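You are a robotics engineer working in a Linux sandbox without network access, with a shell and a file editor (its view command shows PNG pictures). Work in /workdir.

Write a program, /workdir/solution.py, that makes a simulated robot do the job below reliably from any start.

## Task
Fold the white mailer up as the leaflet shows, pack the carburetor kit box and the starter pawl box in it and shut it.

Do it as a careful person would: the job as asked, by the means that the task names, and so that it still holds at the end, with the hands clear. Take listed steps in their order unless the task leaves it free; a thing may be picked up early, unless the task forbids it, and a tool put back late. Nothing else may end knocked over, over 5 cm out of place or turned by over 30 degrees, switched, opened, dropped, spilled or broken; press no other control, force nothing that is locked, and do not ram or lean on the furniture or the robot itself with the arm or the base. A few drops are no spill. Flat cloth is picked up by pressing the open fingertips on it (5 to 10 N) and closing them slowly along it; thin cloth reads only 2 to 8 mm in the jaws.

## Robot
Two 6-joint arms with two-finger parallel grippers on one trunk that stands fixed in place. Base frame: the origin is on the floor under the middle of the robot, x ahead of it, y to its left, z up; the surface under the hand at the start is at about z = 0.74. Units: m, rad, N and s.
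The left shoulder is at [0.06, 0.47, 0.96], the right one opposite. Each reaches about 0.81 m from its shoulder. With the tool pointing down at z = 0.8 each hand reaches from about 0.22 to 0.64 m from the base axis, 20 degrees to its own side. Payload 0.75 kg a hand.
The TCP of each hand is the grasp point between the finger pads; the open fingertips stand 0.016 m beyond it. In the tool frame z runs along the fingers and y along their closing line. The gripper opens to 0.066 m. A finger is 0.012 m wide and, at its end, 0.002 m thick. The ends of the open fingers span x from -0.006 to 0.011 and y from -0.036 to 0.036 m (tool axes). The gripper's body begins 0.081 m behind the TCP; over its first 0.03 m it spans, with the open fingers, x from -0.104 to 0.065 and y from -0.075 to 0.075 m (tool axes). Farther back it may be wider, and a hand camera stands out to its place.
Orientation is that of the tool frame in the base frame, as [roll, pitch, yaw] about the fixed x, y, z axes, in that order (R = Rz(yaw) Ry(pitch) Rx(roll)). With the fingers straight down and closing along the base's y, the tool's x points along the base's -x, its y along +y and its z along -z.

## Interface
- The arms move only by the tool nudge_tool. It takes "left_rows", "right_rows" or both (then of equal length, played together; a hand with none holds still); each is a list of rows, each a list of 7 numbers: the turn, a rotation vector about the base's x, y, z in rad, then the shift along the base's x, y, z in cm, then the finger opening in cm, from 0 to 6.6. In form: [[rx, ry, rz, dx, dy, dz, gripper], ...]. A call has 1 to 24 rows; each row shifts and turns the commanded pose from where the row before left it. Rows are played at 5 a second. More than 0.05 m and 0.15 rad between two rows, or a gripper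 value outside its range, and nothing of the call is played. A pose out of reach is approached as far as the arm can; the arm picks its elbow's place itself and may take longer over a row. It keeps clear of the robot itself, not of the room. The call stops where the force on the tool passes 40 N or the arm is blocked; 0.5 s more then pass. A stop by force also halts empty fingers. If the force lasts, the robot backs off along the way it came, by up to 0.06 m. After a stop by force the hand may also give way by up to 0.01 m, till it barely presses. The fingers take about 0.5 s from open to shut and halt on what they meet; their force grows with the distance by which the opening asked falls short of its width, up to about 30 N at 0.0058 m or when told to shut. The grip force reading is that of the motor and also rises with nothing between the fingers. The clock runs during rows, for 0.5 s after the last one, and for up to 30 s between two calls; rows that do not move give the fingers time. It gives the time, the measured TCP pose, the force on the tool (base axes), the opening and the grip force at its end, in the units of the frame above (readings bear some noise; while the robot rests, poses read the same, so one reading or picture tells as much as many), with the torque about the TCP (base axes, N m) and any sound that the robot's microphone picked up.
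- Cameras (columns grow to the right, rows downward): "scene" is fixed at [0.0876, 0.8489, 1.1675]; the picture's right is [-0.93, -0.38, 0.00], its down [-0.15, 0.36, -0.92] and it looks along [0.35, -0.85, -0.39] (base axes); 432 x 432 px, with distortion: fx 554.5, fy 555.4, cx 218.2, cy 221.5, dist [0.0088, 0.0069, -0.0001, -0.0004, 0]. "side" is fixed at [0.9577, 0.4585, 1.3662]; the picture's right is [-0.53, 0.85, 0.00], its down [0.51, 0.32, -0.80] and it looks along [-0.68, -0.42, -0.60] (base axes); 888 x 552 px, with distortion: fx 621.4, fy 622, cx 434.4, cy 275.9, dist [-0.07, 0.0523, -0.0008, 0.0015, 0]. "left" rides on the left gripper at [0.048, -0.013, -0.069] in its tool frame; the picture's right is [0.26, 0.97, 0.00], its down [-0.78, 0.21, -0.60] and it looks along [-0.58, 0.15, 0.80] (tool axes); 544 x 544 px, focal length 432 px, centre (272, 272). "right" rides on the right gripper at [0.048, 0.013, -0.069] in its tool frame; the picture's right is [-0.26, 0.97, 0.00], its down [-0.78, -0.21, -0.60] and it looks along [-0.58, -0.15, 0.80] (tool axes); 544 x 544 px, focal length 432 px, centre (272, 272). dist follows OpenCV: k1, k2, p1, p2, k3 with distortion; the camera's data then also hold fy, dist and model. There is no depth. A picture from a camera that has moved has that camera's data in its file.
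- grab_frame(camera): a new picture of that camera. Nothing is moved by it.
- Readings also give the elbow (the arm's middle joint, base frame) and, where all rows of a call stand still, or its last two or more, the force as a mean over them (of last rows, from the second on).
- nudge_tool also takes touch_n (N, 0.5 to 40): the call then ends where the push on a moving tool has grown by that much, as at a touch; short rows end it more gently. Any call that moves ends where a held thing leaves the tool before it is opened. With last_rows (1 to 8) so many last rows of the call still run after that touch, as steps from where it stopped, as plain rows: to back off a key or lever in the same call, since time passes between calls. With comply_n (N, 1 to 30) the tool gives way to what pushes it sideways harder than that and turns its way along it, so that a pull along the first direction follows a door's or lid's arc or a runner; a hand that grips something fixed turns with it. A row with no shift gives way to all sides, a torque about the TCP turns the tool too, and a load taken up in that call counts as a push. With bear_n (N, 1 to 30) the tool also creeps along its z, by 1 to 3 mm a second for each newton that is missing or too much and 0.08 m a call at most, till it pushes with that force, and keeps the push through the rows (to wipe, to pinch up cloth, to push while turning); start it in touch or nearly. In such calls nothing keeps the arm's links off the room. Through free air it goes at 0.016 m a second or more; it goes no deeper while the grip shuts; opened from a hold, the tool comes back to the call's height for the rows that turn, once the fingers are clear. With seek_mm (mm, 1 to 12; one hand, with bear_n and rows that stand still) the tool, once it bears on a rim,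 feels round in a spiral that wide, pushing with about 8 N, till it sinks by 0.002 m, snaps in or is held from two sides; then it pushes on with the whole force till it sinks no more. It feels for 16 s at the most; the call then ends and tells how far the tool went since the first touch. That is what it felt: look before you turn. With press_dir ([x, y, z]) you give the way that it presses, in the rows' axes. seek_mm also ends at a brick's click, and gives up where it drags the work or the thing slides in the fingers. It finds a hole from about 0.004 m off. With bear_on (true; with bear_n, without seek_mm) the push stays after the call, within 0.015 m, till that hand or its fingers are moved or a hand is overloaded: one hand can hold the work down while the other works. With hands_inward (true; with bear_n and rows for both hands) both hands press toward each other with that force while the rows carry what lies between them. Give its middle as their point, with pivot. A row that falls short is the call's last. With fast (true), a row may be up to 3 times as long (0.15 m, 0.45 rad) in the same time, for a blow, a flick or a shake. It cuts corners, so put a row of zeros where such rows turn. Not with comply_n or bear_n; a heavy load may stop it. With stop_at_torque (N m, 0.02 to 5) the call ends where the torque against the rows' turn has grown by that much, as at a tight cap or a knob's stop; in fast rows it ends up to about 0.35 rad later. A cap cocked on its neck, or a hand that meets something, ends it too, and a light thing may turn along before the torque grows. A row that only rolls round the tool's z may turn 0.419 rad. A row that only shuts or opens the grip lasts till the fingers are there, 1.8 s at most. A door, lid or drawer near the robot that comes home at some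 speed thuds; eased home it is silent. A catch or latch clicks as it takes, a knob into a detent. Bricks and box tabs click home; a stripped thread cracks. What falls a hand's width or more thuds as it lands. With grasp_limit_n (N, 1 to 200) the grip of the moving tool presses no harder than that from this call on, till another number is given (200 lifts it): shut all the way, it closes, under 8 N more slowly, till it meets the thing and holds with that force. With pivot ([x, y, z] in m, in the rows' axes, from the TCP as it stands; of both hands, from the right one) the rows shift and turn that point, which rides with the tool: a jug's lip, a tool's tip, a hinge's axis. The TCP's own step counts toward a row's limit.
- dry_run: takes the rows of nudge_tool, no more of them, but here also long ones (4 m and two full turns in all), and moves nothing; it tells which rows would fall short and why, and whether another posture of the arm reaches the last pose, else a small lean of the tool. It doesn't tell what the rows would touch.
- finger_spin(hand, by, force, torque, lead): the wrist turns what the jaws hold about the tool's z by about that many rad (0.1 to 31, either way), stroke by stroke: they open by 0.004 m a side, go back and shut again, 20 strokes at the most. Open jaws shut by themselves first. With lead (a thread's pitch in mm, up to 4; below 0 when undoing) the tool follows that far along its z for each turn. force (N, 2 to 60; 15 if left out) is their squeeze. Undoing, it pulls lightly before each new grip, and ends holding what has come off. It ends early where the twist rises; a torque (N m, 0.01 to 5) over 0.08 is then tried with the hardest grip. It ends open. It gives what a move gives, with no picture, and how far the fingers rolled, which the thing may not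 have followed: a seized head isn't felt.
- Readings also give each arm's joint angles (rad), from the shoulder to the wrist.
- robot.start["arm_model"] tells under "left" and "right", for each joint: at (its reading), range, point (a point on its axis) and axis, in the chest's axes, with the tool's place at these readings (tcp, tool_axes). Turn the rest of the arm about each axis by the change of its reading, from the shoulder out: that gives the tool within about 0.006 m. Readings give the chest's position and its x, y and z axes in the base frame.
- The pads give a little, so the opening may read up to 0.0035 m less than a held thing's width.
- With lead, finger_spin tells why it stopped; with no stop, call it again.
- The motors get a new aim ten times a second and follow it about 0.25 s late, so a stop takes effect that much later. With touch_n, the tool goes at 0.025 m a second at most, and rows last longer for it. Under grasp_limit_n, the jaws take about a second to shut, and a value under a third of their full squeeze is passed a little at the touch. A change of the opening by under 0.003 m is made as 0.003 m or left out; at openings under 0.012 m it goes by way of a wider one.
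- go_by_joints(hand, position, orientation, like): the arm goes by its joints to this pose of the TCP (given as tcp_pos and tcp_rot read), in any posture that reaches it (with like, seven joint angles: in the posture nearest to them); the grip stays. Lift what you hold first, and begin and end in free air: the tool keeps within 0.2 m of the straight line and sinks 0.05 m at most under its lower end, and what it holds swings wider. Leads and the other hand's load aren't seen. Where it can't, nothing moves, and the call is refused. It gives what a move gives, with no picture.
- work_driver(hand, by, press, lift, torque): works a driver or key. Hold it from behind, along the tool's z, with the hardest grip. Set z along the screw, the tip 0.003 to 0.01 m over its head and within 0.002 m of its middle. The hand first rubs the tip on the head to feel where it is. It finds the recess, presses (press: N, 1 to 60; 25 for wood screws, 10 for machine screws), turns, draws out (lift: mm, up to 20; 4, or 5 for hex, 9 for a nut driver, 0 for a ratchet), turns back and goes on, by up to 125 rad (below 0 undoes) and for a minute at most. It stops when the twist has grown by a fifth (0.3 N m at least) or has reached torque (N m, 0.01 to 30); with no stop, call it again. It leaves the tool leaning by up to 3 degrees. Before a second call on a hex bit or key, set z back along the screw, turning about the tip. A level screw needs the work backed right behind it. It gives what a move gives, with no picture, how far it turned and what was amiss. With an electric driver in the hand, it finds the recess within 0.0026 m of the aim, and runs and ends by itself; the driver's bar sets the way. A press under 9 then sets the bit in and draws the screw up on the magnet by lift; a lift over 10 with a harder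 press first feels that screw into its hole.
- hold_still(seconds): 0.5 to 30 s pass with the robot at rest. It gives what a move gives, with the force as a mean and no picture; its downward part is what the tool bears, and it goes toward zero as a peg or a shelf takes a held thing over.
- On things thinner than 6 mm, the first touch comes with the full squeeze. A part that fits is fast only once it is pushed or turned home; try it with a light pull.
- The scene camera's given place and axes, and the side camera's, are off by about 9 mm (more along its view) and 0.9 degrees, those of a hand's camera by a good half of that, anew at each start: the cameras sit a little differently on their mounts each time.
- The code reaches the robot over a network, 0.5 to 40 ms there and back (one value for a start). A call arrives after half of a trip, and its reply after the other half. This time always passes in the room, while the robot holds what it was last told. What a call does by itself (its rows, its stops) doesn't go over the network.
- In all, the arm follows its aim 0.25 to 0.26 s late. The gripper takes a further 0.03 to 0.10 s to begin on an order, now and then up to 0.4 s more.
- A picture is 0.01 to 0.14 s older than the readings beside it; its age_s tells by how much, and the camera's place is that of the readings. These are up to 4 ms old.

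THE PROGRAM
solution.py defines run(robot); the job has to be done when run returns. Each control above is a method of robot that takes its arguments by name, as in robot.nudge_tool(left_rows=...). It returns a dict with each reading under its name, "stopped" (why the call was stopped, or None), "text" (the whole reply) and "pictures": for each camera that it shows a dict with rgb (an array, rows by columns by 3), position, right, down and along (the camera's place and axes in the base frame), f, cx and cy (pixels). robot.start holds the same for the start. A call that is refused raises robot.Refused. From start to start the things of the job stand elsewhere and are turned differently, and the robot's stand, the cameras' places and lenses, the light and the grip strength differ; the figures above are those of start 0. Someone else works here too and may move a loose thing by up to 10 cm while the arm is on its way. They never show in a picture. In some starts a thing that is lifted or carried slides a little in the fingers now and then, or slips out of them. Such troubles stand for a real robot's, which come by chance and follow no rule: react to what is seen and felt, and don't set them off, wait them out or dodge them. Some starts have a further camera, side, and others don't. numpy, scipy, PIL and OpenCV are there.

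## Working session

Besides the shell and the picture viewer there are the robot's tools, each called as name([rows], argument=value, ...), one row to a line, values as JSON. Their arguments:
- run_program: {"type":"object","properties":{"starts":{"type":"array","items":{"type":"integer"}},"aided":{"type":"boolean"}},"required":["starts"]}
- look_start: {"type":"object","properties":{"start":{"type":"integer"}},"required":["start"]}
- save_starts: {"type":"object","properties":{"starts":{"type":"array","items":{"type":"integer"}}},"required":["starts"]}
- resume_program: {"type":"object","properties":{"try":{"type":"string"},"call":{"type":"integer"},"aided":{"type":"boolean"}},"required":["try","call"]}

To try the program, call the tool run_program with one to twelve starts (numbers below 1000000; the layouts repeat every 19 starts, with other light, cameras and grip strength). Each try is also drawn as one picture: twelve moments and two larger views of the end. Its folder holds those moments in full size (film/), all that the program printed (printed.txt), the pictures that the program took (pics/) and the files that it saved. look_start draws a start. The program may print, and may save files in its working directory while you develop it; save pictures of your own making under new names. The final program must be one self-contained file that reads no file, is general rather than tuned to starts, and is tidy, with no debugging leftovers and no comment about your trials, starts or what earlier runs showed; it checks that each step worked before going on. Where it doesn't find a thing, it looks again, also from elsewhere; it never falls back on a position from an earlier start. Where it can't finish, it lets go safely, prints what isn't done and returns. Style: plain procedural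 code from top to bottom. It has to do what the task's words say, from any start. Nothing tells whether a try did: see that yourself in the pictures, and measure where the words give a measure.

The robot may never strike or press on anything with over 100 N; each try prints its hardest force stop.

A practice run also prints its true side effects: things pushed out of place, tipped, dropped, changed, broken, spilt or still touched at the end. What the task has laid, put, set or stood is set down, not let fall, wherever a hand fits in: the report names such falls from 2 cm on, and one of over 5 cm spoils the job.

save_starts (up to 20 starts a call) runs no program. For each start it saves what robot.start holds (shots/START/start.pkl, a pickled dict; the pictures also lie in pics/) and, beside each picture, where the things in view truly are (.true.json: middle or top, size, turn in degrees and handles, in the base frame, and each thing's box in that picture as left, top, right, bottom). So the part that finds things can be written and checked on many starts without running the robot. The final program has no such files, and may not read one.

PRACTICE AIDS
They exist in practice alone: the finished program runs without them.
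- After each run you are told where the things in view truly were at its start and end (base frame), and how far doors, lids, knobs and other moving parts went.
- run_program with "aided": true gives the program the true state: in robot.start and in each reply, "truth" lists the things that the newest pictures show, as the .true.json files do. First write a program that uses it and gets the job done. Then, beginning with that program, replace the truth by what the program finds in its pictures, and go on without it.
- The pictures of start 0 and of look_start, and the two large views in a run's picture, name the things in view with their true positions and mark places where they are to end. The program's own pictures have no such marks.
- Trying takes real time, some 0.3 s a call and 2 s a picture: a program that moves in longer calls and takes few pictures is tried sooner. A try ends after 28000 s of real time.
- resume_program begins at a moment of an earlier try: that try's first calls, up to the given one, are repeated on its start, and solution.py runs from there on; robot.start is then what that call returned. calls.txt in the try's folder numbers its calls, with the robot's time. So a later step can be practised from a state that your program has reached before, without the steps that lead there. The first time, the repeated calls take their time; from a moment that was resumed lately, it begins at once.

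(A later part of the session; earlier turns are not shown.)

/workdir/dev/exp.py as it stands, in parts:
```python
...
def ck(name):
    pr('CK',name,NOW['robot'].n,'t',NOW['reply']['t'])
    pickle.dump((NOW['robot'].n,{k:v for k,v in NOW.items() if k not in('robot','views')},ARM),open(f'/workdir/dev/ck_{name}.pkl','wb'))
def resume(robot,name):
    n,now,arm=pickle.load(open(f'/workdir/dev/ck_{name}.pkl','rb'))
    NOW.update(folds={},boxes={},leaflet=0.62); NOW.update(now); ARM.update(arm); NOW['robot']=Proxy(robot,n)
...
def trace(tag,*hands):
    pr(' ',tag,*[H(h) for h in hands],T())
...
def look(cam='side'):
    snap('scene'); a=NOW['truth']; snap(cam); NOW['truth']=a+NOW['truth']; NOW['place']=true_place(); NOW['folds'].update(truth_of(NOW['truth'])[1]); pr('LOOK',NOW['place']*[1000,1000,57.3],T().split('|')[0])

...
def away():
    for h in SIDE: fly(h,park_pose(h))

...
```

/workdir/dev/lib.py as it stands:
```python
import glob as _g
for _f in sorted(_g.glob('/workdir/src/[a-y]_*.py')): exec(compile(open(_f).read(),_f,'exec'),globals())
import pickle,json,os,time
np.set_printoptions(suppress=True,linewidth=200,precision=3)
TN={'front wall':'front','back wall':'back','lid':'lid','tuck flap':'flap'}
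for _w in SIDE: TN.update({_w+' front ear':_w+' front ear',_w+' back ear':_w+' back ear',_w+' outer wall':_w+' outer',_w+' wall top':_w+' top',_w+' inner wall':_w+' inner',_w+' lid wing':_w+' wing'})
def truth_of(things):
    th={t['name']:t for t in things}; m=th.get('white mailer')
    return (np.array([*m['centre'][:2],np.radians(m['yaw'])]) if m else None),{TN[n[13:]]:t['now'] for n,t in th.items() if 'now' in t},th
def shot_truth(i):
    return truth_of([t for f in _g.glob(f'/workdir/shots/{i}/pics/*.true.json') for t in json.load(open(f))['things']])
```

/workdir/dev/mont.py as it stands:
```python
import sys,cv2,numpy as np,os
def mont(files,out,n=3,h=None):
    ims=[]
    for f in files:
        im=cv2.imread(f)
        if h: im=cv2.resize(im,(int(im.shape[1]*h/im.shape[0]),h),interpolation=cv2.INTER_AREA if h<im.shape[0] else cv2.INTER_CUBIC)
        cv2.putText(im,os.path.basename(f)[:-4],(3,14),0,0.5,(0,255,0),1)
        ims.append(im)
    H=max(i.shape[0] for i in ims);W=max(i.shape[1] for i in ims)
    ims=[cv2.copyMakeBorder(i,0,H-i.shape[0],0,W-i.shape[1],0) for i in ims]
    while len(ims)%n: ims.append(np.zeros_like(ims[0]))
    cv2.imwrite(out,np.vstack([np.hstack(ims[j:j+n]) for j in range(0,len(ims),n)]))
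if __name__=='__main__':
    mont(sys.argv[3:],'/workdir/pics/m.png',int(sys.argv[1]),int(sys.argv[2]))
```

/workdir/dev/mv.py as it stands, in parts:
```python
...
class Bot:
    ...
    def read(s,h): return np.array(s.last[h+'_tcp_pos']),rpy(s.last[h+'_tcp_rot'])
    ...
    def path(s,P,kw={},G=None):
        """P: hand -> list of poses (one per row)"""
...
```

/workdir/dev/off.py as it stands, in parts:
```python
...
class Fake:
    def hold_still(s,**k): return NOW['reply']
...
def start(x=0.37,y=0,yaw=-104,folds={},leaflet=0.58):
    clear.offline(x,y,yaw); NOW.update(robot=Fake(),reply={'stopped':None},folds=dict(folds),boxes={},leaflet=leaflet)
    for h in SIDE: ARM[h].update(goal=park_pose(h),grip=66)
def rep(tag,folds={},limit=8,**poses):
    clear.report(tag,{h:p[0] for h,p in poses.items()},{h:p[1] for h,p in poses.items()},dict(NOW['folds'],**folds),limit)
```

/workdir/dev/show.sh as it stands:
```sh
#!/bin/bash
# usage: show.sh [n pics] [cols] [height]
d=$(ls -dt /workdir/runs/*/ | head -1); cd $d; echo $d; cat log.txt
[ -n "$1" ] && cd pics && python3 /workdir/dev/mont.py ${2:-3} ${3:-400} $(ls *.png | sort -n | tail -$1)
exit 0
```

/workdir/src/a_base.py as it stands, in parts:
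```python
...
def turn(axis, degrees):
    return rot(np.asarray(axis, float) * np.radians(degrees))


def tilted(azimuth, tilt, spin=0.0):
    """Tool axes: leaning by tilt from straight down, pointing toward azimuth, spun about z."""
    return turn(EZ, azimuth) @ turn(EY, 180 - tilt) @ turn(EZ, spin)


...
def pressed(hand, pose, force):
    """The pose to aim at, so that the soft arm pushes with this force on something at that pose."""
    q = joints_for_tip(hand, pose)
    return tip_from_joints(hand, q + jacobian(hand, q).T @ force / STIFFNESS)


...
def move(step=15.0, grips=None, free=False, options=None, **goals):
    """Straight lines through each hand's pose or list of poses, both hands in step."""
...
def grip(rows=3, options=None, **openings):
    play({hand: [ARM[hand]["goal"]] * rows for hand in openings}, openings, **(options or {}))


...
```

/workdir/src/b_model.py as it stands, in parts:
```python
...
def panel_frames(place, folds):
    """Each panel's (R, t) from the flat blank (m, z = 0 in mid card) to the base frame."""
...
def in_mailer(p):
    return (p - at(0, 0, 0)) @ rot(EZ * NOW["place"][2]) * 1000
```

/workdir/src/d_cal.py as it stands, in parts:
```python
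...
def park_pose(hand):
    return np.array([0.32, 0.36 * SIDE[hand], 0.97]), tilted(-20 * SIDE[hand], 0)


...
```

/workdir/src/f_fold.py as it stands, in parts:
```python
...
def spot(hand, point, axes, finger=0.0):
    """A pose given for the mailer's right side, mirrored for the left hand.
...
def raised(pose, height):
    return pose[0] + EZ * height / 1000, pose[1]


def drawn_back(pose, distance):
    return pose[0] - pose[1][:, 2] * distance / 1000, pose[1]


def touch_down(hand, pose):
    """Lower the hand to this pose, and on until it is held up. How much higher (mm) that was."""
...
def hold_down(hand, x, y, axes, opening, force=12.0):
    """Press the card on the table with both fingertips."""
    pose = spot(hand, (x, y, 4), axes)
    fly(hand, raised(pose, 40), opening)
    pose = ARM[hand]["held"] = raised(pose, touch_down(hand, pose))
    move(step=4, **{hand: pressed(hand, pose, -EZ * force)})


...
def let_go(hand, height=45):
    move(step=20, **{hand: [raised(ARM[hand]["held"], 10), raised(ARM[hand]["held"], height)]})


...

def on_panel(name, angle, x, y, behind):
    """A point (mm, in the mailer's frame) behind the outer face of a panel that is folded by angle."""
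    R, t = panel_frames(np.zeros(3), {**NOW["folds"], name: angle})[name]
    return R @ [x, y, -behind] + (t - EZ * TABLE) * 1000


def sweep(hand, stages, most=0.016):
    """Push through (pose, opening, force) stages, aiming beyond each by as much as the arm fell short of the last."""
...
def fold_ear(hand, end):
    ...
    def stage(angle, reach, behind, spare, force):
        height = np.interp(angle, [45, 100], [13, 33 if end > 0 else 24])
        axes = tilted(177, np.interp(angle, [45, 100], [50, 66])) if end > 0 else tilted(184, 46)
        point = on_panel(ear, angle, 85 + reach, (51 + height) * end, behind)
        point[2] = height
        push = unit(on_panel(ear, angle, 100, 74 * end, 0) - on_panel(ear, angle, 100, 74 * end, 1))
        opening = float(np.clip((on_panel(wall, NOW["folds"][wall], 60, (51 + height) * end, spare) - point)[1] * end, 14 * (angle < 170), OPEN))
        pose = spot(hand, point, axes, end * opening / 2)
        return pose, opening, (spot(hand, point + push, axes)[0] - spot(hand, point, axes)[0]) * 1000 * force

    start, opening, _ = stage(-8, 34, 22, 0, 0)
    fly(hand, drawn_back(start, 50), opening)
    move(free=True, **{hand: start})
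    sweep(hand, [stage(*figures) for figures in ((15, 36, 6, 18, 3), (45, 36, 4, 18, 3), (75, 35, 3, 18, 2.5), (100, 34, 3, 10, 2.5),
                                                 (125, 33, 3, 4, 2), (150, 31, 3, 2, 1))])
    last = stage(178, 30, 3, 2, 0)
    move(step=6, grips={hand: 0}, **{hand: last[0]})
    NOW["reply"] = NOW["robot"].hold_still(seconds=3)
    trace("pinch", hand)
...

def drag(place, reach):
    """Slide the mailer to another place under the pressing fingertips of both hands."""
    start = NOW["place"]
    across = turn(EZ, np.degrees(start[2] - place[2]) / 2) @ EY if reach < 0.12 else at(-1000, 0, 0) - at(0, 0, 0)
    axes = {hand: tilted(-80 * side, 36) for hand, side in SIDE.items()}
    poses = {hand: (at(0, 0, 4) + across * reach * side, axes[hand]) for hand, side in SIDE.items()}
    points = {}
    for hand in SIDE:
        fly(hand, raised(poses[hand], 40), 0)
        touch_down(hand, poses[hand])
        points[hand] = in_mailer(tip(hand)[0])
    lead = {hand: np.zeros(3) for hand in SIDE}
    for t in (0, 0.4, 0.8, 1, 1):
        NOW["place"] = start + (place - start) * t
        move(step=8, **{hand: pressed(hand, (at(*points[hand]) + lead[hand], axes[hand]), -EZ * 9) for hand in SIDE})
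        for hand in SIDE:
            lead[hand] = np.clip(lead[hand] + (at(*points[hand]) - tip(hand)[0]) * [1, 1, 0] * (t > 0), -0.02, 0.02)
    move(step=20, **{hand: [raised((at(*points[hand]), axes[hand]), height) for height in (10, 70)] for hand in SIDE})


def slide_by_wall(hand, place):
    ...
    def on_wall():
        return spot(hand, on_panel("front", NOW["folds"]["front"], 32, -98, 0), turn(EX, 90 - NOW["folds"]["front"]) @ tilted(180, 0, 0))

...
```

```bash
cd /workdir; dev/show.sh 2 2 450 | sed 's/ [LR][FB]E=[0-4]\.[0-9]//g; s/ lid=[0-9.]*//'
```

```text
/workdir/runs/037_start15/
  21 r:(116,54,14.5) e(1,2,2) F[-2,7,-4] RBE=29 front=79 back=92 |d 0 0 1 0 t0
  40 r:(114,52,14.8) e(4,5,2) F[0,7,-5] RBE=43 front=79 back=94 |d 0 0 1 0 t0
  50 r:(97,46,23.8) e(3,1,0) F[0,2,2] RBE=80 front=79 back=88 |d 0 0 1 0 t0
  43 r:(84,46,33.9) e(3,1,0) F[4,-3,5] RBE=102 front=79 back=76 |d 0 0 1 0 t0
  32 r:(74,51,33.1) e(5,4,-0) F[7,-4,4] RBE=120 front=79 back=73 |d -1 -0 1 0 t0
  20 r:(59,49,33.9) e(2,1,1) F[5,-4,3] RBE=152 front=79 back=83 |d -1 -0 1 0 t0
  pinch r:(58,55,34.3) e(2,-1,1) F[9,-10,8] RBE=172 front=79 back=84 |d -2 -0 1 0 t0
  out r:(142,45,59.5) e(-1,0,2) F[-2,4,-5] front=79 back=77 RBE=99 |d -2 -0 1 0 t0
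LOOK [360.8, 0.8, -90.2] front=79 back=77 RBE=99 
  21 r:(121,-56,16.2) e(-2,-3,1) F[2,-6,4] RFE=22 front=94 back=77 RBE=99 |d 0 0 1 0 t0
  40 r:(115,-51,13.2) e(1,0,-0) F[5,-4,4] RFE=44 front=94 back=77 RBE=99 |d 0 0 1 0 t0
  50 r:(97,-49,21.9) e(1,2,2) F[3,-1,-4] RFE=84 front=82 back=77 RBE=99 |d 0 0 1 0 t0
  43 r:(83,-45,24.1) e(2,3,1) F[5,-2,3] RFE=108 front=76 back=77 RBE=99 |d 0 0 1 0 t0
  32 r:(70,-46,24.0) e(2,3,1) F[5,-3,2] RFE=133 front=78 back=77 RBE=99 |d 0 0 1 0 t0
  20 r:(61,-48,24.4) e(1,1,1) F[4,-2,3] RFE=158 front=82 back=77 RBE=99 |d 0 0 1 0 t0
  pinch r:(60,-49,24.4) e(4,6,0) F[-2,4,-7] RFE=172 front=88 back=77 RBE=99 |d 0 0 1 0 t0
  out r:(130,-41,68.4) e(-1,1,3) F[-3,3,-5] front=76 back=77 RFE=100 RBE=99 |d 0 0 1 0 t0
LOOK [359.8, 1.8, -90.2] front=76 RFE=100 back=77 RBE=99 
CK eright 167 t 307.7
  21 l:(-118,57,14.2) e(-3,4,1) F[2,7,-5] LBE=21 front=76 back=93 RBE=99 RFE=99 |d 1 0 1 0 t0
  40 l:(-112,51,13.6) e(-3,5,1) F[-1,6,-3] LBE=42 front=76 back=93 RBE=99 RFE=99 |d 1 0 1 0 t0
  50 l:(-98,49,23.3) e(-4,3,-1) F[-2,-2,4] LBE=71 front=76 back=87 RFE=99 RBE=99 |d 1 0 1 0 t0
  43 l:(-82,48,33.5) e(-1,2,-1) F[-4,-4,4] LBE=100 front=76 back=77 RFE=99 RBE=99 |d 1 0 1 0 t0
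  32 l:(-74,54,33.2) e(-4,6,-1) F[-6,-3,3] LBE=114 front=76 back=68 RFE=99 RBE=99 |d 2 0 1 0 t0
  20 l:(-72,63,30.6) e(-13,15,-3) F[-12,-5,5] LBE=131 front=76 RFE=99 back=64 RBE=99 |d 3 0 1 -1 t0
  pinch l:(-65,65,32.6) e(-10,7,-0) F[-12,-9,8] LBE=172 front=76 back=84 RFE=99 RBE=99 |d 8 5 1 -4 t0
  out l:(-143,48,60.0) e(-0,2,3) F[2,3,-5] front=76 back=80 RFE=99 RBE=99 LBE=100 |d 8 5 1 -4 t0
LOOK [364.8, -6.2, -94.2] front=76 back=80 RFE=99 RBE=99 LBE=100 
  21 l:(-122,-56,14.2) e(2,-2,-1) F[-1,-6,3] LFE=28 front=82 back=80 RFE=99 RBE=99 LBE=100 |d 0 0 1 0 t0
  39 l:(-116,-50,13.5) e(-3,2,-1) F[-5,-5,4] LFE=44 front=85 back=80 RFE=99 RBE=99 LBE=100 |d 0 0 1 0 t0
  49 l:(-97,-53,16.5) e(-2,0,-4) F[-3,-1,-1] LFE=77 front=82 back=80 RFE=99 RBE=99 LBE=100 |d 0 0 1 0 t0
  43 l:(-83,-47,22.9) e(-3,2,-4) F[-3,-3,1] LFE=103 front=77 back=80 RFE=99 RBE=99 LBE=100 |d 0 0 1 0 t0
  32 l:(-70,-46,24.7) e(-4,4,-1) F[-6,-3,3] LFE=128 front=79 back=80 RFE=99 RBE=99 LBE=100 |d 0 0 1 0 t0
  19 l:(-62,-49,23.7) e(-3,3,-0) F[-5,-3,4] LFE=155 front=84 back=80 RFE=99 RBE=99 LBE=100 |d 0 0 1 0 t0
  pinch l:(-61,-50,23.3) e(-6,6,-1) F[-1,3,0] LFE=172 front=88 back=80 RFE=99 RBE=99 LBE=100 |d 0 0 1 0 t0
  out l:(-132,-44,65.0) e(-1,1,-1) F[4,4,-5] front=77 back=80 LFE=100 RFE=99 RBE=99 LBE=100 |d 0 0 1 0 t0
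LOOK [364.8, -6.2, -94.2] front=77 back=80 LFE=100 RFE=99 RBE=99 LBE=100 
CK eleft 208 t 372.9
LOOK [364.8, -6.2, -94.2] RFE=99 RBE=99 LFE=100 LBE=100 
CK s7 213 t 385.9
```

```bash
cd /workdir; python3 - <<'E'
s=open('src/f_fold.py').read()
s=s.replace('''def on_panel(name, angle, x, y, behind):
    """A point (mm, in the mailer's frame) behind the outer face of a panel that is folded by angle."""
    R, t = panel_frames(np.zeros(3), {**NOW["folds"], name: angle})[name]
    return R @ [x, y, -behind] + (t - EZ * TABLE) * 1000
''','''def on_panel(name, folds, x, y, behind):
    """A point (mm, in the mailer's frame) behind a panel, with these folds changed, and the way to push it on."""
    R, t = panel_frames(np.zeros(3), {**NOW["folds"], **folds})[name]
    return R @ [x, y, -behind] + (t - EZ * TABLE) * 1000, R[:, 2]


def stage_of(hand, point, axes, finger, opening, force):
    """One finger (+1 or -1 along the closing line) at a point, pushing with a force given in the mailer's frame."""
    return (spot(hand, point, axes, finger * opening / 2), float(opening),
            rot(EZ * NOW["place"][2]) @ (force * np.array([-SIDE[hand], 1, 1])))
''')
a=s.index("        point = on_panel(ear, angle"); b=s.index("    start, opening, _ = stage(-8")
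s=s[:a]+'''        point, way = on_panel(ear, {ear: angle}, 85 + reach, (51 + height) * end, behind)
        point[2] = height
        opening = (on_panel(wall, {}, 60, (51 + height) * end, spare)[0] - point)[1] * end
        return stage_of(hand, point, axes, end, np.clip(opening, 14 * (angle < 170), OPEN), way * force)

'''+s[b:]
s=s.replace('on_panel("front", NOW["folds"]["front"], 32, -98, 0)','on_panel("front", {}, 32, -98, 0)[0]')
s=s.replace('''def drag(place''','''def roll_side(hand):
    """Raise a side wall, roll its inner half over the ears, and pinch the two halves till the tab is home."""
    def stage(rise, roll, reach, tilt, finger, opening, force, inward=0.0, y=-8):
        point, way = on_panel("right inner", {"right outer": rise, "right top": roll / 2, "right inner": roll / 2}, 164.1 + reach, y, 1.4)
        if opening is None:
            opening = np.clip(90 + np.interp(roll, [90, 150], [12, 1]) - point[0], 0, OPEN)
        return stage_of(hand, point, tilted(180, tilt, -90), finger, opening, way * force + np.cross(way, EY) * inward)

    hold_down(OTHER[hand], 35, 0, turn(EX, 13) @ tilted(180, 8, -90), 20, 22)
    edge = stage(0, 0, 73, 10, 1, OPEN, 0, y=-17)[0]
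    fly(hand, raised(edge, 40), OPEN)
    table = touch_down(hand, edge)
    poses = [stage(*figures, 1, OPEN, 0, inward, -17) for *figures, inward in
             ((0, 0, 71, 10, 0), (0, 0, 67.4, 10, 5), (5, 0, 67.4, 10, 5), (12, 0, 67.4, 20, 5), (19, 0, 67.4, 38, 4), (25, 0, 55, 52, 2))]
    poses = [pressed(hand, pose, force) for pose, _, force in poses]
    move(step=3, **{hand: [raised(poses[0], table - 2)] + [raised(poses[1], table - 1.5)] * 3})
    trace("in", hand)
    for pose in poses[2:]:
        move(step=3, **{hand: pose})
        trace("up", hand)
    sweep(hand, [stage(*figures) for figures in (
        (45, 0, 50, 55, 1, OPEN, 1.5), (68, 0, 50, 58, 1, OPEN, 1.5), (90, 3, 50, 60, 1, OPEN, 2), (92, 25, 50, 60, 1, OPEN, 4),
        (92, 48, 50, 58, 1, OPEN, 4), (92, 50, 50, 56, 1, 14, 4), (92, 65, 50, 25, -1, 14, 3.5), (92, 72, 50, 18, -1, None, 3.5),
        (92, 95, 50, 14, -1, None, 3), (91, 120, 49, 10, -1, None, 3), (90, 145, 48, 6, -1, None, 2), (90, 165, 48, 2, -1, None, 1))])
    pinch = spot(hand, (85, -4, 21), tilted(180, 0, -90))
    move(step=6, grips={hand: 0}, **{hand: pinch})
    NOW["reply"] = NOW["robot"].hold_still(seconds=2)
    trace(("pinch", gap(hand)), hand)
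    grip(**{hand: 30})
    trace("open", hand)
    move(**{hand: raised(pinch, 80)})
    let_go(OTHER[hand], 90)
    trace("out", hand)


def drag(place''')
open('src/f_fold.py','w').write(s)
E
cat > dev/d2.py <<'E'
from off import *
start(0.36,0,-90,{'back':80,'front':77,'lid':5,**{f'{h} {w} ear':99 for h in SIDE for w in('front','back')}})
hp=lib.spot('left',(35,0,4),turn(EX,13)@tilted(180,8,-90))
def sw(hand,stages):
    for p,o,f in stages: print(np.round(in_mailer(p[0])),end=' '); rep('%.0f'%o,{},12,left=(hp,20),right=(p,o))
lib.sweep=sw
lib.roll_side('right')
E
python3 dev/d2.py 2>&1| head -30
```

```text
   JOINTS right ['roll_side:224'] [2.1, 0.3, 0.5, -3.0] [2.1, 0.6, 0.6, -2.7]
   JOINTS right ['roll_side:224'] [2.1, 0.7, 0.5, -3.1] [2.3, 1.2, 0.6, 3.1]
[159.  -8. 116.] 66 lq[1.5 -0.2 0.6 -2.0] rq[2.2 1.5 0.8 2.3] l.f-/left front ear=-5 l.f-/left back ear=1 l.rail/left front ear=8
[119.  -8. 146.] 66 lq[1.5 -0.2 0.6 -2.0] rq[2.2 1.6 0.8 2.4] l.f-/left front ear=-5 l.f-/left back ear=1 l.rail/left front ear=8
[ 70.  -8. 156.] 66 lq[1.5 -0.2 0.6 -2.0] rq[2.1 1.6 0.8 2.5] l.f-/left front ear=-5 l.f-/left back ear=1 l.rail/left front ear=8
[ 46.  -8. 151.] 66 lq[1.5 -0.2 0.6 -2.0] rq[2.0 1.7 0.7 2.5] l.f-/left front ear=-5 l.f-/left back ear=1 l.rail/left front ear=8
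[ 28.  -8. 138.] 66 lq[1.5 -0.2 0.6 -2.0] rq[1.9 1.6 0.7 2.5] l.f-/left front ear=-5 l.f-/left back ear=1 l.rail/left front ear=8
[ 40.  -8. 114.] 14 lq[1.5 -0.2 0.6 -2.0] rq[2.0 1.6 0.7 2.5] l.f-/left front ear=-5 l.f-/left back ear=1 l.rail/left front ear=8 l.rail/r.f-=8
[43. -8. 94.] 14 lq[1.5 -0.2 0.6 -2.0] rq[1.7 0.4 0.7 -2.6] l.f-/left front ear=-5 l.f-/left back ear=1 l.rail/r.f-=5 l.rail/left front ear=8
[65. -8. 81.] 66 lq[1.5 -0.2 0.6 -2.0] rq[1.7 0.3 0.8 -2.5] l.f-/left front ear=-5 l.rail/r.f-=1 l.f-/left back ear=1 l.rail/left front ear=8
[63. -8. 62.] 66 lq[1.5 -0.2 0.6 -2.0] rq[1.6 0.2 0.8 -2.4] l.rail/r.f-=-7 l.f-/left front ear=-5 l.f-/left back ear=1 l.rail/left front ear=8
[67. -8. 45.] 58 lq[1.5 -0.2 0.6 -2.0] rq[1.6 0.1 0.8 -2.3] l.rail/r.f-=-7 l.f-/left front ear=-5 l.f-/left back ear=1 l.rail/left front ear=8 l.rail/r.rail=10 r.cam/right wing=11 r.cam/lid=11
[72. -8. 32.] 39 lq[1.5 -0.2 0.6 -2.0] rq[1.5 0.1 0.9 -2.3] l.rail/r.rail=-6 l.f-/left front ear=-5 l.f-/left back ear=1 l.rail/r.f-=3 l.rail/left front ear=8 r.f+/right front ear=10 r.cam/right wing=10
[79. -8. 25.] 23 lq[1.5 -0.2 0.6 -2.0] rq[1.5 0.0 0.9 -2.2] l.rail/r.rail=-13 l.f-/left front ear=-5 l.f-/left back ear=1 l.rail/left front ear=8 r.f-/right front ear=8 r.f+/right front ear=10 r.cam/right wing=10
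   TIGHT right ['roll_side:231'] -9
   JOINTS right ['roll_side:231'] [1.5, 0.0, 0.5, -3.0] [2.3, 1.5, 1.0, 3.1]
   TIGHT right ['grip:226'] -9
   TIGHT right ['roll_side:236'] 4
   TIGHT left ['let_go:51'] -12
```

```bash
cd /workdir; python3 - <<'E'
s=open('src/f_fold.py').read()
a=s.index('def roll_side'); b=s.index('def drag(place')
s=s[:a]+'''def roll_side(hand):
    """Raise a side wall, roll its inner half over the ears, and pinch the two halves till the tab is home."""
    def axes(tilt, lean):
        return turn(EX, lean) @ tilted(180, tilt, 90)

    def stage(rise, roll, reach, tilt, finger, opening, force, inward=0.0):
        y, lean = np.interp(rise + roll, [30, 140], [-17, 4]), np.interp(rise + roll, [70, 140], [0, 27])
        point, way = on_panel("right inner", {"right outer": rise, "right top": roll / 2, "right inner": roll / 2}, 164.1 + reach, y, 1.4)
        if opening is None:
            opening = np.clip(90 + np.interp(roll, [90, 150], [12, 1]) - point[0], 0, OPEN)
        return stage_of(hand, point, axes(tilt, lean), finger, opening, way * force + np.cross(way, EY) * inward)

    hold_down(OTHER[hand], 40, 0, turn(EX, 12) @ tilted(180, 6, 180), 24, 22)
    edge = stage(0, 0, 73, 10, -1, OPEN, 0)[0]
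    fly(hand, raised(edge, 40), OPEN)
    table = touch_down(hand, edge)
    poses = [stage(*figures, -1, OPEN, 0, inward) for *figures, inward in
             ((0, 0, 71, 10, 0), (0, 0, 67.4, 10, 5), (5, 0, 67.4, 10, 5), (12, 0, 67.4, 20, 5), (19, 0, 67.4, 38, 4), (25, 0, 55, 52, 2))]
    poses = [pressed(hand, pose, force) for pose, _, force in poses]
    move(step=3, **{hand: [raised(poses[0], table - 2)] + [raised(poses[1], table - 1.5)] * 3})
    trace("in", hand)
    for pose in poses[2:]:
        move(step=3, **{hand: pose})
        trace("up", hand)
    sweep(hand, [stage(*figures) for figures in (
        (45, 0, 50, 55, -1, OPEN, 1.5), (68, 0, 50, 58, -1, OPEN, 1.5), (90, 3, 50, 60, -1, OPEN, 2), (92, 25, 50, 60, -1, OPEN, 4),
        (92, 48, 50, 58, -1, OPEN, 4), (92, 50, 50, 56, -1, 14, 4), (92, 65, 50, 28, 1, 14, 3.5), (92, 72, 50, 20, 1, None, 3.5),
        (92, 95, 50, 16, 1, None, 3), (91, 120, 49, 12, 1, None, 3), (90, 145, 48, 8, 1, None, 2), (90, 165, 48, 4, 1, None, 1))])
    pinch = spot(hand, (85, 4, 21), axes(0, 27))
    move(step=6, grips={hand: 0}, **{hand: pinch})
    NOW["reply"] = NOW["robot"].hold_still(seconds=2)
    trace(("pinch", gap(hand)), hand)
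    grip(**{hand: 30})
    trace("open", hand)
    move(**{hand: drawn_back(pinch, 80)})
    let_go(OTHER[hand], 90)
    trace("out", hand)


'''+s[b:]
open('src/f_fold.py','w').write(s)
E
sed -i "s/^hp=.*/hp=lib.spot('left',(40,0,4),turn(EX,12)@tilted(180,6,180))/; s/left=(hp,20)/left=(hp,24)/" dev/d2.py
python3 dev/d2.py 2>&1| head -30
```

```text
[159. -14. 116.] 66 lq[1.5 -0.2 0.7 2.7] rq[2.2 1.5 0.8 -0.8] l.f+/left front ear=2 l.f-/left back ear=3 l.rail/lid=6 l.rail/left wing=7 l.rail/front=8 l.rail/left front ear=10 l.f+/front=10
[119. -10. 146.] 66 lq[1.5 -0.2 0.7 2.7] rq[2.1 1.5 0.8 -0.7] l.f+/left front ear=2 l.f-/left back ear=3 l.rail/lid=6 l.rail/left wing=7 l.rail/front=8 l.rail/left front ear=10 l.f+/front=10
[ 70.  -9. 156.] 66 lq[1.5 -0.2 0.7 2.7] rq[2.1 1.7 0.7 -0.9] l.f+/left front ear=2 l.f-/left back ear=3 l.rail/lid=6 l.rail/left wing=7 l.rail/front=8 l.rail/left front ear=10 l.f+/front=10
[ 46.  -9. 149.] 66 lq[1.5 -0.2 0.7 2.7] rq[2.1 2.0 0.6 -1.2] l.f+/left front ear=2 l.f-/left back ear=3 l.rail/lid=6 l.rail/left wing=7 l.rail/front=8 l.rail/left front ear=10 l.f+/front=10
[ 28.  -9. 135.] 66 lq[1.5 -0.2 0.7 2.7] rq[2.1 2.2 0.5 -1.5] l.f+/left front ear=2 l.f-/left back ear=3 l.rail/lid=6 l.rail/left wing=7 l.rail/front=8 l.rail/left front ear=10 l.f+/front=10
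[ 40.   1. 114.] 14 lq[1.5 -0.2 0.7 2.7] rq[2.1 2.3 0.6 -1.6] l.f+/left front ear=2 l.f-/left back ear=3 l.rail/lid=6 l.rail/left wing=7 l.rail/front=8 l.rail/left front ear=10 l.f+/front=10
[43.  5. 94.] 14 lq[1.5 -0.2 0.7 2.7] rq[1.9 -0.4 0.2 1.2] l.f+/left front ear=2 l.f-/left back ear=3 l.rail/lid=6 l.rail/left wing=7 l.rail/front=8 l.rail/left front ear=10 l.f+/front=10
[65.  9. 81.] 66 lq[1.5 -0.2 0.7 2.7] rq[1.9 -0.6 0.3 1.4] l.f+/left front ear=2 l.f-/left back ear=3 l.rail/lid=6 l.rail/left wing=7 l.rail/front=8 l.rail/left front ear=10 l.f+/front=10
[63.  8. 62.] 66 lq[1.5 -0.2 0.7 2.7] rq[1.8 -0.7 0.4 1.5] l.f+/left front ear=2 l.f-/left back ear=3 l.rail/lid=6 l.rail/left wing=7 l.rail/front=8 l.cam/r.f+=9 l.rail/left front ear=10
[67.  7. 44.] 58 lq[1.5 -0.2 0.7 2.7] rq[1.8 -0.7 0.4 1.6] l.f+/left front ear=2 l.f-/left back ear=3 l.rail/lid=6 l.rail/left wing=7 l.rail/front=8 l.rail/left front ear=10 l.f+/front=10
[72.  5. 32.] 39 lq[1.5 -0.2 0.7 2.7] rq[1.8 -0.7 0.5 1.6] l.f+/left front ear=2 l.f-/left back ear=3 l.rail/lid=6 l.rail/left wing=7 l.rail/front=8 l.rail/left front ear=10 r.f-/right back ear=10
[79.  4. 25.] 23 lq[1.5 -0.2 0.7 2.7] rq[1.8 -0.7 0.6 1.6] l.cam/r.rail=1 l.f+/left front ear=2 l.f-/left back ear=3 l.rail/lid=6 l.rail/left wing=7 l.rail/front=8 r.f+/right back ear=9
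   TIGHT right ['roll_side:235'] -3
   JOINTS right ['roll_side:235'] [1.7, -0.7, 0.2, -0.9] [2.3, 1.5, 0.8, 1.6]
   TIGHT right ['grip:226'] -3
```

```bash
cd /workdir; python3 - <<'E'
s=open('src/f_fold.py').read()
a=s.index('def roll_side'); b=s.index('def drag(place')
s=s[:a]+'''def on_side(hand, rise, roll, reach, axes, finger, opening, force, inward=0.0, y=-17):
    point, way = on_panel("right inner", {"right outer": rise, "right top": roll / 2, "right inner": roll / 2}, 164.1 + reach, y, 1.4)
    if opening is None:
        opening = np.clip(90 + np.interp(roll, [90, 150], [12, 1]) - point[0], 0, OPEN)
    return stage_of(hand, point, axes, finger, opening, way * force + np.cross(way, EY) * inward)


def raise_side(hand):
    """Draw a side's edge up with one pad, slide the finger under it and push it up and over against the ears."""
    def stage(rise, roll, reach, tilt, force, inward=0.0):
        return on_side(hand, rise, roll, reach, tilted(180, tilt, 90), -1, OPEN, force, inward)

    edge = stage(0, 0, 73, 10, 0)[0]
    fly(hand, raised(edge, 40), OPEN)
    table = touch_down(hand, edge)
    poses = [stage(rise, 0, reach, tilt, 0, inward) for rise, reach, tilt, inward in
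             ((0, 71, 10, 0), (0, 67.4, 10, 5), (5, 67.4, 10, 5), (12, 67.4, 20, 5), (19, 67.4, 38, 4), (25, 55, 52, 2))]
    poses = [pressed(hand, pose, force) for pose, _, force in poses]
    move(step=3, **{hand: [raised(poses[0], table - 2)] + [raised(poses[1], table - 1.5)] * 3})
    trace("in", hand)
    for pose in poses[2:]:
        move(step=3, **{hand: pose})
        trace("up", hand)
    sweep(hand, [stage(*figures) for figures in ((45, 0, 50, 55, 1.5), (68, 0, 50, 58, 1.5), (90, 3, 50, 60, 2),
                                                 (92, 25, 50, 60, 4), (92, 50, 50, 60, 4), (92, 75, 50, 60, 3.5))])
    NOW["reply"] = NOW["robot"].hold_still(seconds=2)
    back = [stage(*figures)[0] for figures in ((92, 40, 52, 60, 0), (70, 25, 55, 60, 0), (42, 22, 55, 58, 0))]
    move(step=12, **{hand: back + [drawn_back(back[-1], 50)]})
    trace("out", hand)


def lock_side(hand):
    """Roll a raised side's inner half down over the ears, and pinch the two halves till the tab is home."""
    def axes(tilt):
        return turn(EX, 8) @ tilted(180, tilt, -90)

    def stage(rise, roll, reach, tilt, opening, force):
        return on_side(hand, rise, roll, reach, axes(tilt), 1, opening, force, y=-2)

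    start = stage(38, 20, 52, 12, 20, 0)[0]
    start = (start[0] + (spot(hand, (12, 0, 0), axes(0))[0] - at(0, 0, 0)), start[1])
    fly(hand, start, 20)
    sweep(hand, [stage(*figures) for figures in ((62, 30, 52, 15, 20, 1.5), (88, 36, 52, 18, 20, 2), (92, 55, 50, 20, 30, 3),
                                                 (92, 76, 50, 18, None, 3.5), (92, 98, 50, 14, None, 3), (91, 120, 49, 11, None, 3),
                                                 (90, 145, 48, 8, None, 2), (90, 165, 48, 5, None, 1))])
    pinch = spot(hand, (85, -2, 21), axes(2))
    move(step=6, grips={hand: 0}, **{hand: pinch})
    NOW["reply"] = NOW["robot"].hold_still(seconds=2)
    trace(("pinch", gap(hand)), hand)
    grip(**{hand: 30})
    trace("open", hand)
    move(**{hand: drawn_back(pinch, 80)})
    trace("out", hand)


def hold_astride(hand):
    hold_down(hand, 82, 0, turn(EX, 13) @ tilted(180, -3, -90), OPEN, 24)


'''+s[b:]
open('src/f_fold.py','w').write(s)
E
sed -i "s/^hp=.*/hp=lib.spot('left',(82,0,6),turn(EX,13)@tilted(180,-3,-90)); ARM['left']['goal']=hp/; s/left=(hp,24)/left=(hp,66)/; s/lib.roll_side('right')/lib.raise_side('right'); lib.lock_side('right')/" dev/d2.py
python3 dev/d2.py 2>&1| head -30
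```

```text
[159. -17. 116.] 66 lq[1.6 -0.3 0.8 -1.9] rq[2.2 1.5 0.8 -0.8] 
[119. -17. 146.] 66 lq[1.6 -0.3 0.8 -1.9] rq[2.2 1.6 0.8 -0.7] 
[ 70. -17. 156.] 66 lq[1.6 -0.3 0.8 -1.9] rq[2.1 1.6 0.8 -0.7] 
[ 46. -17. 151.] 66 lq[1.6 -0.3 0.8 -1.9] rq[2.0 1.7 0.7 -0.7] 
[ 28. -17. 137.] 66 lq[1.6 -0.3 0.8 -1.9] rq[2.0 1.7 0.7 -0.7] 
[ 17. -17. 117.] 66 lq[1.6 -0.3 0.8 -1.9] rq[1.9 1.8 0.7 -0.7] r.block/right wing=-1
[112.  -2. 124.] 20 lq[1.6 -0.3 0.8 -1.9] rq[1.8 0.1 0.7 -2.4] 
[ 51.  -2. 124.] 20 lq[1.6 -0.3 0.8 -1.9] rq[1.6 0.1 0.7 -2.3] 
[ 27.  -3. 110.] 30 lq[1.6 -0.3 0.8 -1.9] rq[1.6 0.1 0.7 -2.3] l.rail/r.f-=8
[ 1. -3. 98.] 66 lq[1.6 -0.3 0.8 -1.9] rq[1.5 0.1 0.8 -2.2] l.rail/r.f-=-13 l.motor/r.rail=-11 l.motor/r.f-=-3 l.f+/r.f-=9
[-1. -3. 75.] 66 lq[1.6 -0.3 0.8 -1.9] rq[1.4 0.0 0.8 -2.2] l.motor/r.rail=-19 l.rail/r.f-=-13 l.motor/r.f-=-9 l.f+/r.f-=-6
[10. -3. 55.] 58 lq[1.6 -0.3 0.8 -1.9] rq[1.4 -0.0 0.8 -2.1] l.motor/r.rail=-13 l.rail/r.f-=-13 l.f+/r.f-=-9 l.motor/r.f-=3
[34. -2. 37.] 39 lq[1.6 -0.3 0.8 -1.9] rq[1.5 -0.1 0.8 -2.1] l.rail/r.f-=-5 r.f+/right front ear=1 l.motor/r.rail=7 r.f+/right back ear=8 l.f+/r.f-=11 l.rail/r.rail=11
[56. -2. 26.] 23 lq[1.6 -0.3 0.8 -1.9] rq[1.5 -0.1 0.8 -2.1] r.f+/right front ear=-7 l.rail/r.rail=1 r.f+/right back ear=4
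```

```bash
cd /workdir; sed -i "s/axes(tilt), 1, opening, force, y=-2)/axes(tilt), -1, opening, force, y=-2)/; s/(92, 75, 50, 60, 3.5)/(92, 70, 50, 63, 3.5)/" src/f_fold.py; python3 dev/d2.py 2>&1| tail -9
cat > solution.py <<'E'
import sys
sys.path.insert(0,'/workdir/dev')
from exp import *
def run(robot):
    resume(robot,'s7')
    for h in ('right','left'):
        fly(h,park_pose(h))
        hold_astride(OTHER[h]); raise_side(h); look(); ck('r'+h); lock_side(h); let_go(OTHER[h],90); look(); ck('l'+h)
    away(); look(); ck('s8')
E
cat > dev/show.sh <<'E'
#!/bin/bash
# usage: show.sh [n pics] [cols] [height]
d=$(ls -dt /workdir/runs/*/ | head -1); cd $d; echo $d; cat log.txt | sed -E 's/ [LR][FB]E=(9[6-9]|10[0-2])\b//g; s/ lid=[0-6]\.[0-9]//; s/ \|d -?0 -?[01] [12] -?0 t0//'
[ -n "$1" ] && cd pics && python3 /workdir/dev/mont.py ${2:-3} ${3:-400} $(ls *.png | sort -n | tail -$1)
exit 0
E
```

```text
[ 20. -17. 122.] 66 lq[1.6 -0.3 0.8 -1.9] rq[2.0 1.8 0.8 -0.8] r.block/right wing=-1
[131.  -2. 118.] 20 lq[1.6 -0.3 0.8 -1.9] rq[1.9 0.1 0.7 -2.4] 
[ 70.  -2. 118.] 20 lq[1.6 -0.3 0.8 -1.9] rq[1.7 0.1 0.7 -2.4] 
[ 55.  -1. 100.] 30 lq[1.6 -0.3 0.8 -1.9] rq[1.7 0.2 0.6 -2.4] 
[64. -1. 77.] 66 lq[1.6 -0.3 0.8 -1.9] rq[1.7 0.2 0.6 -2.4] 
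[63. -1. 60.] 66 lq[1.6 -0.3 0.8 -1.9] rq[1.7 0.1 0.6 -2.3] 
[67. -1. 44.] 58 lq[1.6 -0.3 0.8 -1.9] rq[1.7 0.0 0.7 -2.2] 
[72. -2. 31.] 39 lq[1.6 -0.3 0.8 -1.9] rq[1.6 -0.0 0.7 -2.2] l.rail/r.rail=10 r.f+/right front ear=11 r.f+/right back ear=11
[79. -2. 24.] 23 lq[1.6 -0.3 0.8 -1.9] rq[1.6 -0.1 0.7 -2.1] r.f-/right front ear=8 l.rail/r.rail=9 r.f-/right back ear=9 r.f+/right back ear=10 r.f+/right front ear=10
```

resume_program(try="037_start15", call=213, aided=true)

```text
start 15: the program ran to its end; ended at 564 s after 97 calls; force stops 1, the hardest at 45 N; side effects: none; picture: runs/038_start15/film.png
truly, at the start (base frame, m): white mailer middle [0.347, -0.027, 0.741], turned -86.0 degrees; carburetor kit box middle [0.329, 0.338, 0.749], turned 42.0 degrees; white mailer inside top [0.351, -0.026, 0.743], turned -86.0 degrees; starter pawl box middle [0.292, -0.367, 0.75], turned -39.0 degrees; white mailer right wall top middle [0.358, -0.187, 0.741], turned to -0.0 degrees (shut 90.0, open 0.0); white mailer right outer wall middle [0.356, -0.149, 0.741], turned to -0.0 degrees (shut 90.0, open 0.0); white mailer right inner wall middle [0.361, -0.224, 0.741], turned to -0.0 degrees (shut 90.0, open 0.0); white mailer right back ear middle [0.439, -0.128, 0.741], turned to 0.0 degrees (shut 90.0, open 0.0); white mailer right front ear middle [0.27, -0.14, 0.741], turned to -0.0 degrees (shut 90.0, open 0.0); white mailer right lid wing middle [0.523, -0.117, 0.741], turned to 0.0 degrees (shut 90.0, open 0.0); white mailer left wall top middle [0.335, 0.134, 0.741], turned to -0.0 degrees (shut 90.0, open 0.0); white mailer left inner wall middle [0.333, 0.171, 0.741], turned to -0.0 degrees (shut 90.0, open 0.0); white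 mailer left outer wall middle [0.338, 0.096, 0.741], turned to -0.0 degrees (shut 90.0, open 0.0); white mailer back wall middle [0.433, -0.02, 0.741], turned to -0.0 degrees (shut 90.0, open 0.0); white mailer left front ear middle [0.255, 0.075, 0.741], turned to -0.0 degrees (shut 90.0, open 0.0); white mailer front wall middle [0.261, -0.033, 0.741], turned to 0.0 degrees (shut 90.0, open 0.0)
truly, at the end (base frame, m): white mailer middle [0.377, 0.027, 0.741], turned -98.0 degrees; carburetor kit box middle [0.329, 0.338, 0.749], turned 42.0 degrees; white mailer inside top [0.381, 0.026, 0.743], turned -98.0 degrees; starter pawl box middle [0.292, -0.367, 0.75], turned -39.0 degrees; white mailer left inner wall middle [0.405, 0.222, 0.742], turned to -0.4 degrees (shut 90.0, open 0.0); white mailer left lid wing middle [0.462, 0.118, 0.858], turned to 0.0 degrees (shut 90.0, open 0.0); white mailer left wall top middle [0.4, 0.186, 0.742], turned to -0.3 degrees (shut 90.0, open 0.0); white mailer left front ear middle [0.355, 0.115, 0.778], turned to 92.1 degrees (shut 90.0, open 0.0); white mailer left outer wall middle [0.395, 0.148, 0.742], turned to 0.3 degrees (shut 90.0, open 0.0); white mailer right wall top middle [0.357, -0.114, 0.79], turned to 37.9 degrees (shut 90.0, open 0.0); white mailer right lid wing middle [0.433, -0.085, 0.858], turned to 1.3 degrees (shut 90.0, open 0.0); white mailer left back ear middle [0.425, 0.102, 0.778], turned to 99.3 degrees (shut 90.0, open 0.0); white mailer right inner wall middle [0.361, -0.088, 0.814], turned to 63.5 degrees (shut 90.0, open 0.0); white mailer tuck flap middle [0.458, 0.015, 0.939], turned to 0.0 degrees (shut 90.0, open 0.0); white mailer right outer wall middle [0.361, -0.087, 0.764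], turned to 40.5 degrees (shut 90.0, open 0.0); white mailer lid middle [0.448, 0.016, 0.859], turned to 4.8 degrees (shut 90.0, open 0.0)
truly, parts that move: white mailer right wall top turns from 90 (shut) to 0 (open) degrees: -0 at the start, -0 to 73.3 on the way, 37.9 at the end; white mailer right outer wall turns from 90 (shut) to 0 (open) degrees: -0 at the start, -0 to 93.1 on the way, 40.5 at the end; white mailer right inner wall turns from 90 (shut) to 0 (open) degrees: -0 at the start, -0 to 116.9 on the way, 63.5 at the end; white mailer right back ear turns from 90 (shut) to 0 (open) degrees: 0 at the start, -2.5 to 172 on the way, 84.2 at the end; white mailer right front ear turns from 90 (shut) to 0 (open) degrees: -0 at the start, -1.2 to 172 on the way, 80.2 at the end; white mailer right lid wing turns from 90 (shut) to 0 (open) degrees: 0 at the start, 0 to 1.4 on the way, 1.3 at the end; white mailer left wall top turns from 90 (shut) to 0 (open) degrees: -0 at the start, -0.3 to 1.2 on the way, -0.3 at the end; white mailer left inner wall turns from 90 (shut) to 0 (open) degrees: -0 at the start, -0.5 to -0 on the way, -0.4 at the end
```

```bash
cd /workdir; dev/show.sh 2 2 450
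```

```text
/workdir/runs/038_start15/
  in r:(199,-15,8.6) e(9,3,1) F[7,-1,0] front=77 back=80 |d 1 1 1 0 t0
  up r:(199,-15,20.0) e(8,3,-1) F[7,0,-4] RT=3.6 front=77 back=80
  up r:(195,-16,44.0) e(4,4,1) F[-1,4,-3] RI=8 RT=9 RO=5.9 front=77 back=80
  up r:(195,-19,69.5) e(1,2,2) F[-4,5,-4] RI=8 RT=8 front=77 back=80 RO=13
  up r:(187,-16,82.6) e(2,2,1) F[1,0,3] RI=8 RT=9 front=77 back=80 RO=18
  66 r:(160,-16,119.7) e(2,2,1) F[1,0,-5] RI=8 RT=9 front=77 back=80 RO=39
  66 r:(117,-15,147.5) e(0,4,3) F[1,0,-4] RI=7 RT=8 front=77 back=80 RO=63
  66 r:(71,-19,157.4) e(2,2,3) F[5,-3,1] RI=7 RT=7 front=77 back=80
  66 r:(45,-18,149.5) e(2,4,2) F[6,-3,2] RI=12 RT=14 front=77 back=80
  66 r:(28,-18,136.3) e(0,3,3) F[5,-3,4] RI=13 RT=36 front=77 back=80 RFE=104
  66 r:(20,-15,121.7) e(-1,3,5) F[4,-4,4] RI=13 RT=55 front=77 back=80 RFE=104 RO=93
  out r:(195,-13,158.5) e(1,4,2) F[-3,4,-4] front=77 back=80 RT=28
LOOK [365.8, -6.2, -94.2] front=77 back=80 RT=28 
CK rright 242 t 437.6
  20 r:(131,-2,119.3) e(2,1,-0) F[4,-3,1] RT=29 front=77 back=80 RO=63
  20 r:(71,-3,116.7) e(3,1,-0) F[6,-4,1] RT=33 RO=89 front=77 back=80
  30 r:(55,-3,99.2) e(1,1,1) F[5,-3,2] RI=7 RT=48 RO=92 front=77
  66 r:(65,-2,76.1) e(-0,-0,2) F[0,-1,4] RT=64 RI=10 RO=92 front=77 back=80
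  66 r:(66,-1,59.9) e(-0,-1,4) F[6,-4,3] RT=72 RI=24 RO=92 front=77 back=80
  58 r:(68,-0,43.6) e(-2,-0,4) F[5,-3,3] RT=73 RI=47 RO=91 front=77 back=80
  39 r:(72,1,33.1) e(-3,1,4) F[5,-3,4] RI=74 RO=92 RT=70 front=77 back=80
STOPPED stopped in row 2 (right hand): the held thing left the tool; the commanded pose is now the measured 
  23 r:(79,1,26.7) e(0,0,0) F[2,-1,0] STOP stopped in row 2 (right hand): the held thing left the tool; RI=98 RO=90 RT=66 RFE=93 RBE=93 front=77 back=80 |d -1 -0 1 0 t0
  ('pinch', 8.4) r:(83,3,28.5) e(-2,5,8) F[7,-4,0] RI=117 RO=90 RT=63 RFE=90 RBE=90 front=78 back=80 |d -2 1 2 0 t1
  open r:(80,2,30.3) e(-5,4,9) F[5,-3,2] RI=101 RO=89 RT=55 RFE=89 RBE=89 front=78 back=79 |d 3 0 2 0 t0
  out r:(82,-9,110.1) e(-6,4,10) F[0,0,-5] RI=64 RT=38 RFE=89 front=78 RBE=89 RO=52 back=79
LOOK [364.8, -6.2, -94.2] RI=64 RT=38 RFE=89 RBE=89 RO=52 back=79 
CK lright 259 t 468.2
STOPPED stopped in row 2 (right hand): the force on the tool passed its limit at 45 N (the readings are from
  in l:(-198,-10,22.9) e(-9,10,10) F[-3,-3,-1] RO=36 RT=40 RI=70 RFE=80 RBE=84 front=79 |d -38 3 2 -4 t0
  up l:(-195,-10,28.4) e(-7,10,8) F[0,0,-4] RO=36 RT=40 RI=70 RFE=80 RBE=84 front=79 |d -38 3 2 -4 t0
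  up l:(-213,-8,45.8) e(-24,14,4) F[4,5,-4] RO=36 RT=40 RI=70 RFE=80 RBE=84 front=79 |d -38 3 2 -4 t0
  up l:(-232,-12,55.7) e(-41,10,-12) F[3,5,-3] RO=36 RT=40 RI=70 RFE=80 RBE=84 front=79 back=79 |d -37 3 2 -4 t0
  up l:(-225,-13,59.9) e(-40,7,-21) F[1,0,3] RO=36 RT=40 RI=70 RFE=80 RBE=84 front=79 back=79 |d -37 3 2 -4 t0
  66 l:(-197,2,94.2) e(-40,20,-24) F[-1,0,-4] RO=36 RT=40 RI=70 RFE=80 RBE=84 |d -37 3 2 -4 t0
  66 l:(-147,5,123.5) e(-43,31,-31) F[1,0,-4] RO=36 RT=40 RI=70 RFE=80 RBE=84 front=79 back=79 |d -37 2 2 -4 t0
  66 l:(-102,10,129.2) e(-46,38,-36) F[-3,-5,2] RO=36 RT=40 RI=70 RFE=80 RBE=84 front=79 |d -37 2 2 -4 t0
  66 l:(-79,9,120.7) e(-49,41,-37) F[-4,-4,1] RO=36 RT=40 RI=70 RFE=80 RBE=84 back=79 |d -37 2 2 -4 t0
  66 l:(-69,9,102.9) e(-54,40,-39) F[-4,-4,3] RO=36 RT=40 RI=70 RFE=80 RBE=84 back=79 front=79 |d -37 2 2 -4 t0
  66 l:(-65,11,84.2) e(-56,38,-42) F[-2,-4,4] RO=36 RT=40 RI=70 RFE=80 RBE=84 back=79 front=79 |d -37 2 2 -4 t0
  out l:(-220,5,131.8) e(-26,22,-25) F[2,5,-4] RO=36 RT=40 RI=70 RFE=80 RBE=84 front=79 back=79 |d -37 2 2 -4 t0
LOOK [369.8, 30.8, -98.2] RO=36 RT=40 RI=70 RFE=80 RBE=84 front=79 back=79 
CK rleft 287 t 520.4
  20 l:(-123,6,116.8) e(5,9,-2) F[-3,-6,1] RO=36 RT=40 RI=70 RFE=80 RBE=84 front=79
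  20 l:(-70,3,116.3) e(3,13,-2) F[-4,-5,1] RO=36 RT=40 RI=70 RFE=80 RBE=84 front=79
  30 l:(-55,6,100.2) e(1,17,2) F[0,0,2] RO=36 RT=40 RI=70 RFE=80 RBE=84 front=79 back=79
  66 l:(-70,0,74.7) e(-4,12,1) F[0,1,2] RO=36 RT=40 RI=70 RFE=80 RBE=84 front=79 back=79
  66 l:(-63,3,59.2) e(-0,10,2) F[-3,-5,2] RO=36 RT=40 RI=70 RFE=80 RBE=84 front=79 back=79
  58 l:(-69,3,45.9) e(2,9,5) F[-1,-1,2] RO=36 RT=40 RI=70 RFE=80 RBE=84 front=79 back=79
  39 l:(-76,-1,30.9) e(-1,5,2) F[-5,-4,2] RO=36 RT=40 RI=70 RFE=80 RBE=84 front=79 back=79
  23 l:(-77,-0,24.7) e(1,4,1) F[-4,-3,1] RO=36 RT=40 RI=70 RFE=80 RBE=84 front=79 back=79
  ('pinch', 1.4) l:(-80,1,24.2) e(5,3,3) F[-1,-3,2] RO=36 LFE=92 RT=40 RI=70 RFE=80 RBE=84 front=80 back=79
  open l:(-79,1,23.9) e(6,3,3) F[-2,-3,2] RO=36 LFE=92 RT=40 RI=70 RFE=80 RBE=84 front=80 back=79 |d 1 0 2 0 t0
  out l:(-78,-6,97.3) e(10,7,-3) F[1,1,-4] RO=36 RT=40 RI=70 RFE=80 RBE=84 LFE=92 front=80 |d 1 0 2 0 t0
LOOK [368.8, 28.8, -98.2] RI=64 RT=38 LFE=92 RBE=84 RFE=80 RO=40 front=80 
CK lleft 304 t 549.9
LOOK [368.8, 28.8, -98.2] LFE=92 RT=38 RI=64 RO=40 
CK s8 310 t 564.1
```

```bash
cd /workdir; grep -n -i "stopped\|left the tool" runs/038_start15/calls.txt | cut -c1-600 | head; sed -n 250,262p runs/038_start15/calls.txt | cut -c1-200; ls runs/038_start15/pics | head -30; ls runs/038_start15/pics | wc -l
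```

```text
250 456.3 s nudge_tool
251 457.2 s nudge_tool
252 458.8 s nudge_tool
253 459.7 s nudge_tool
254 462.2 s hold_still
255 464.3 s nudge_tool
256 466.0 s nudge_tool
257 468.2 s nudge_tool
258 468.2 s grab_frame
259 468.2 s grab_frame
260 473.6 s nudge_tool
261 475.0 s nudge_tool
262 477.8 s nudge_tool
261_side.json
261_side.png
291_scene.json
291_scene.png
292_side.json
292_side.png
309_scene.json
309_scene.png
310_side.json
310_side.png
338_scene.json
338_scene.png
339_side.json
339_side.png
356_scene.json
356_scene.png
357_side.json
357_side.png
362_scene.json
362_scene.png
363_side.json
363_side.png
22
```

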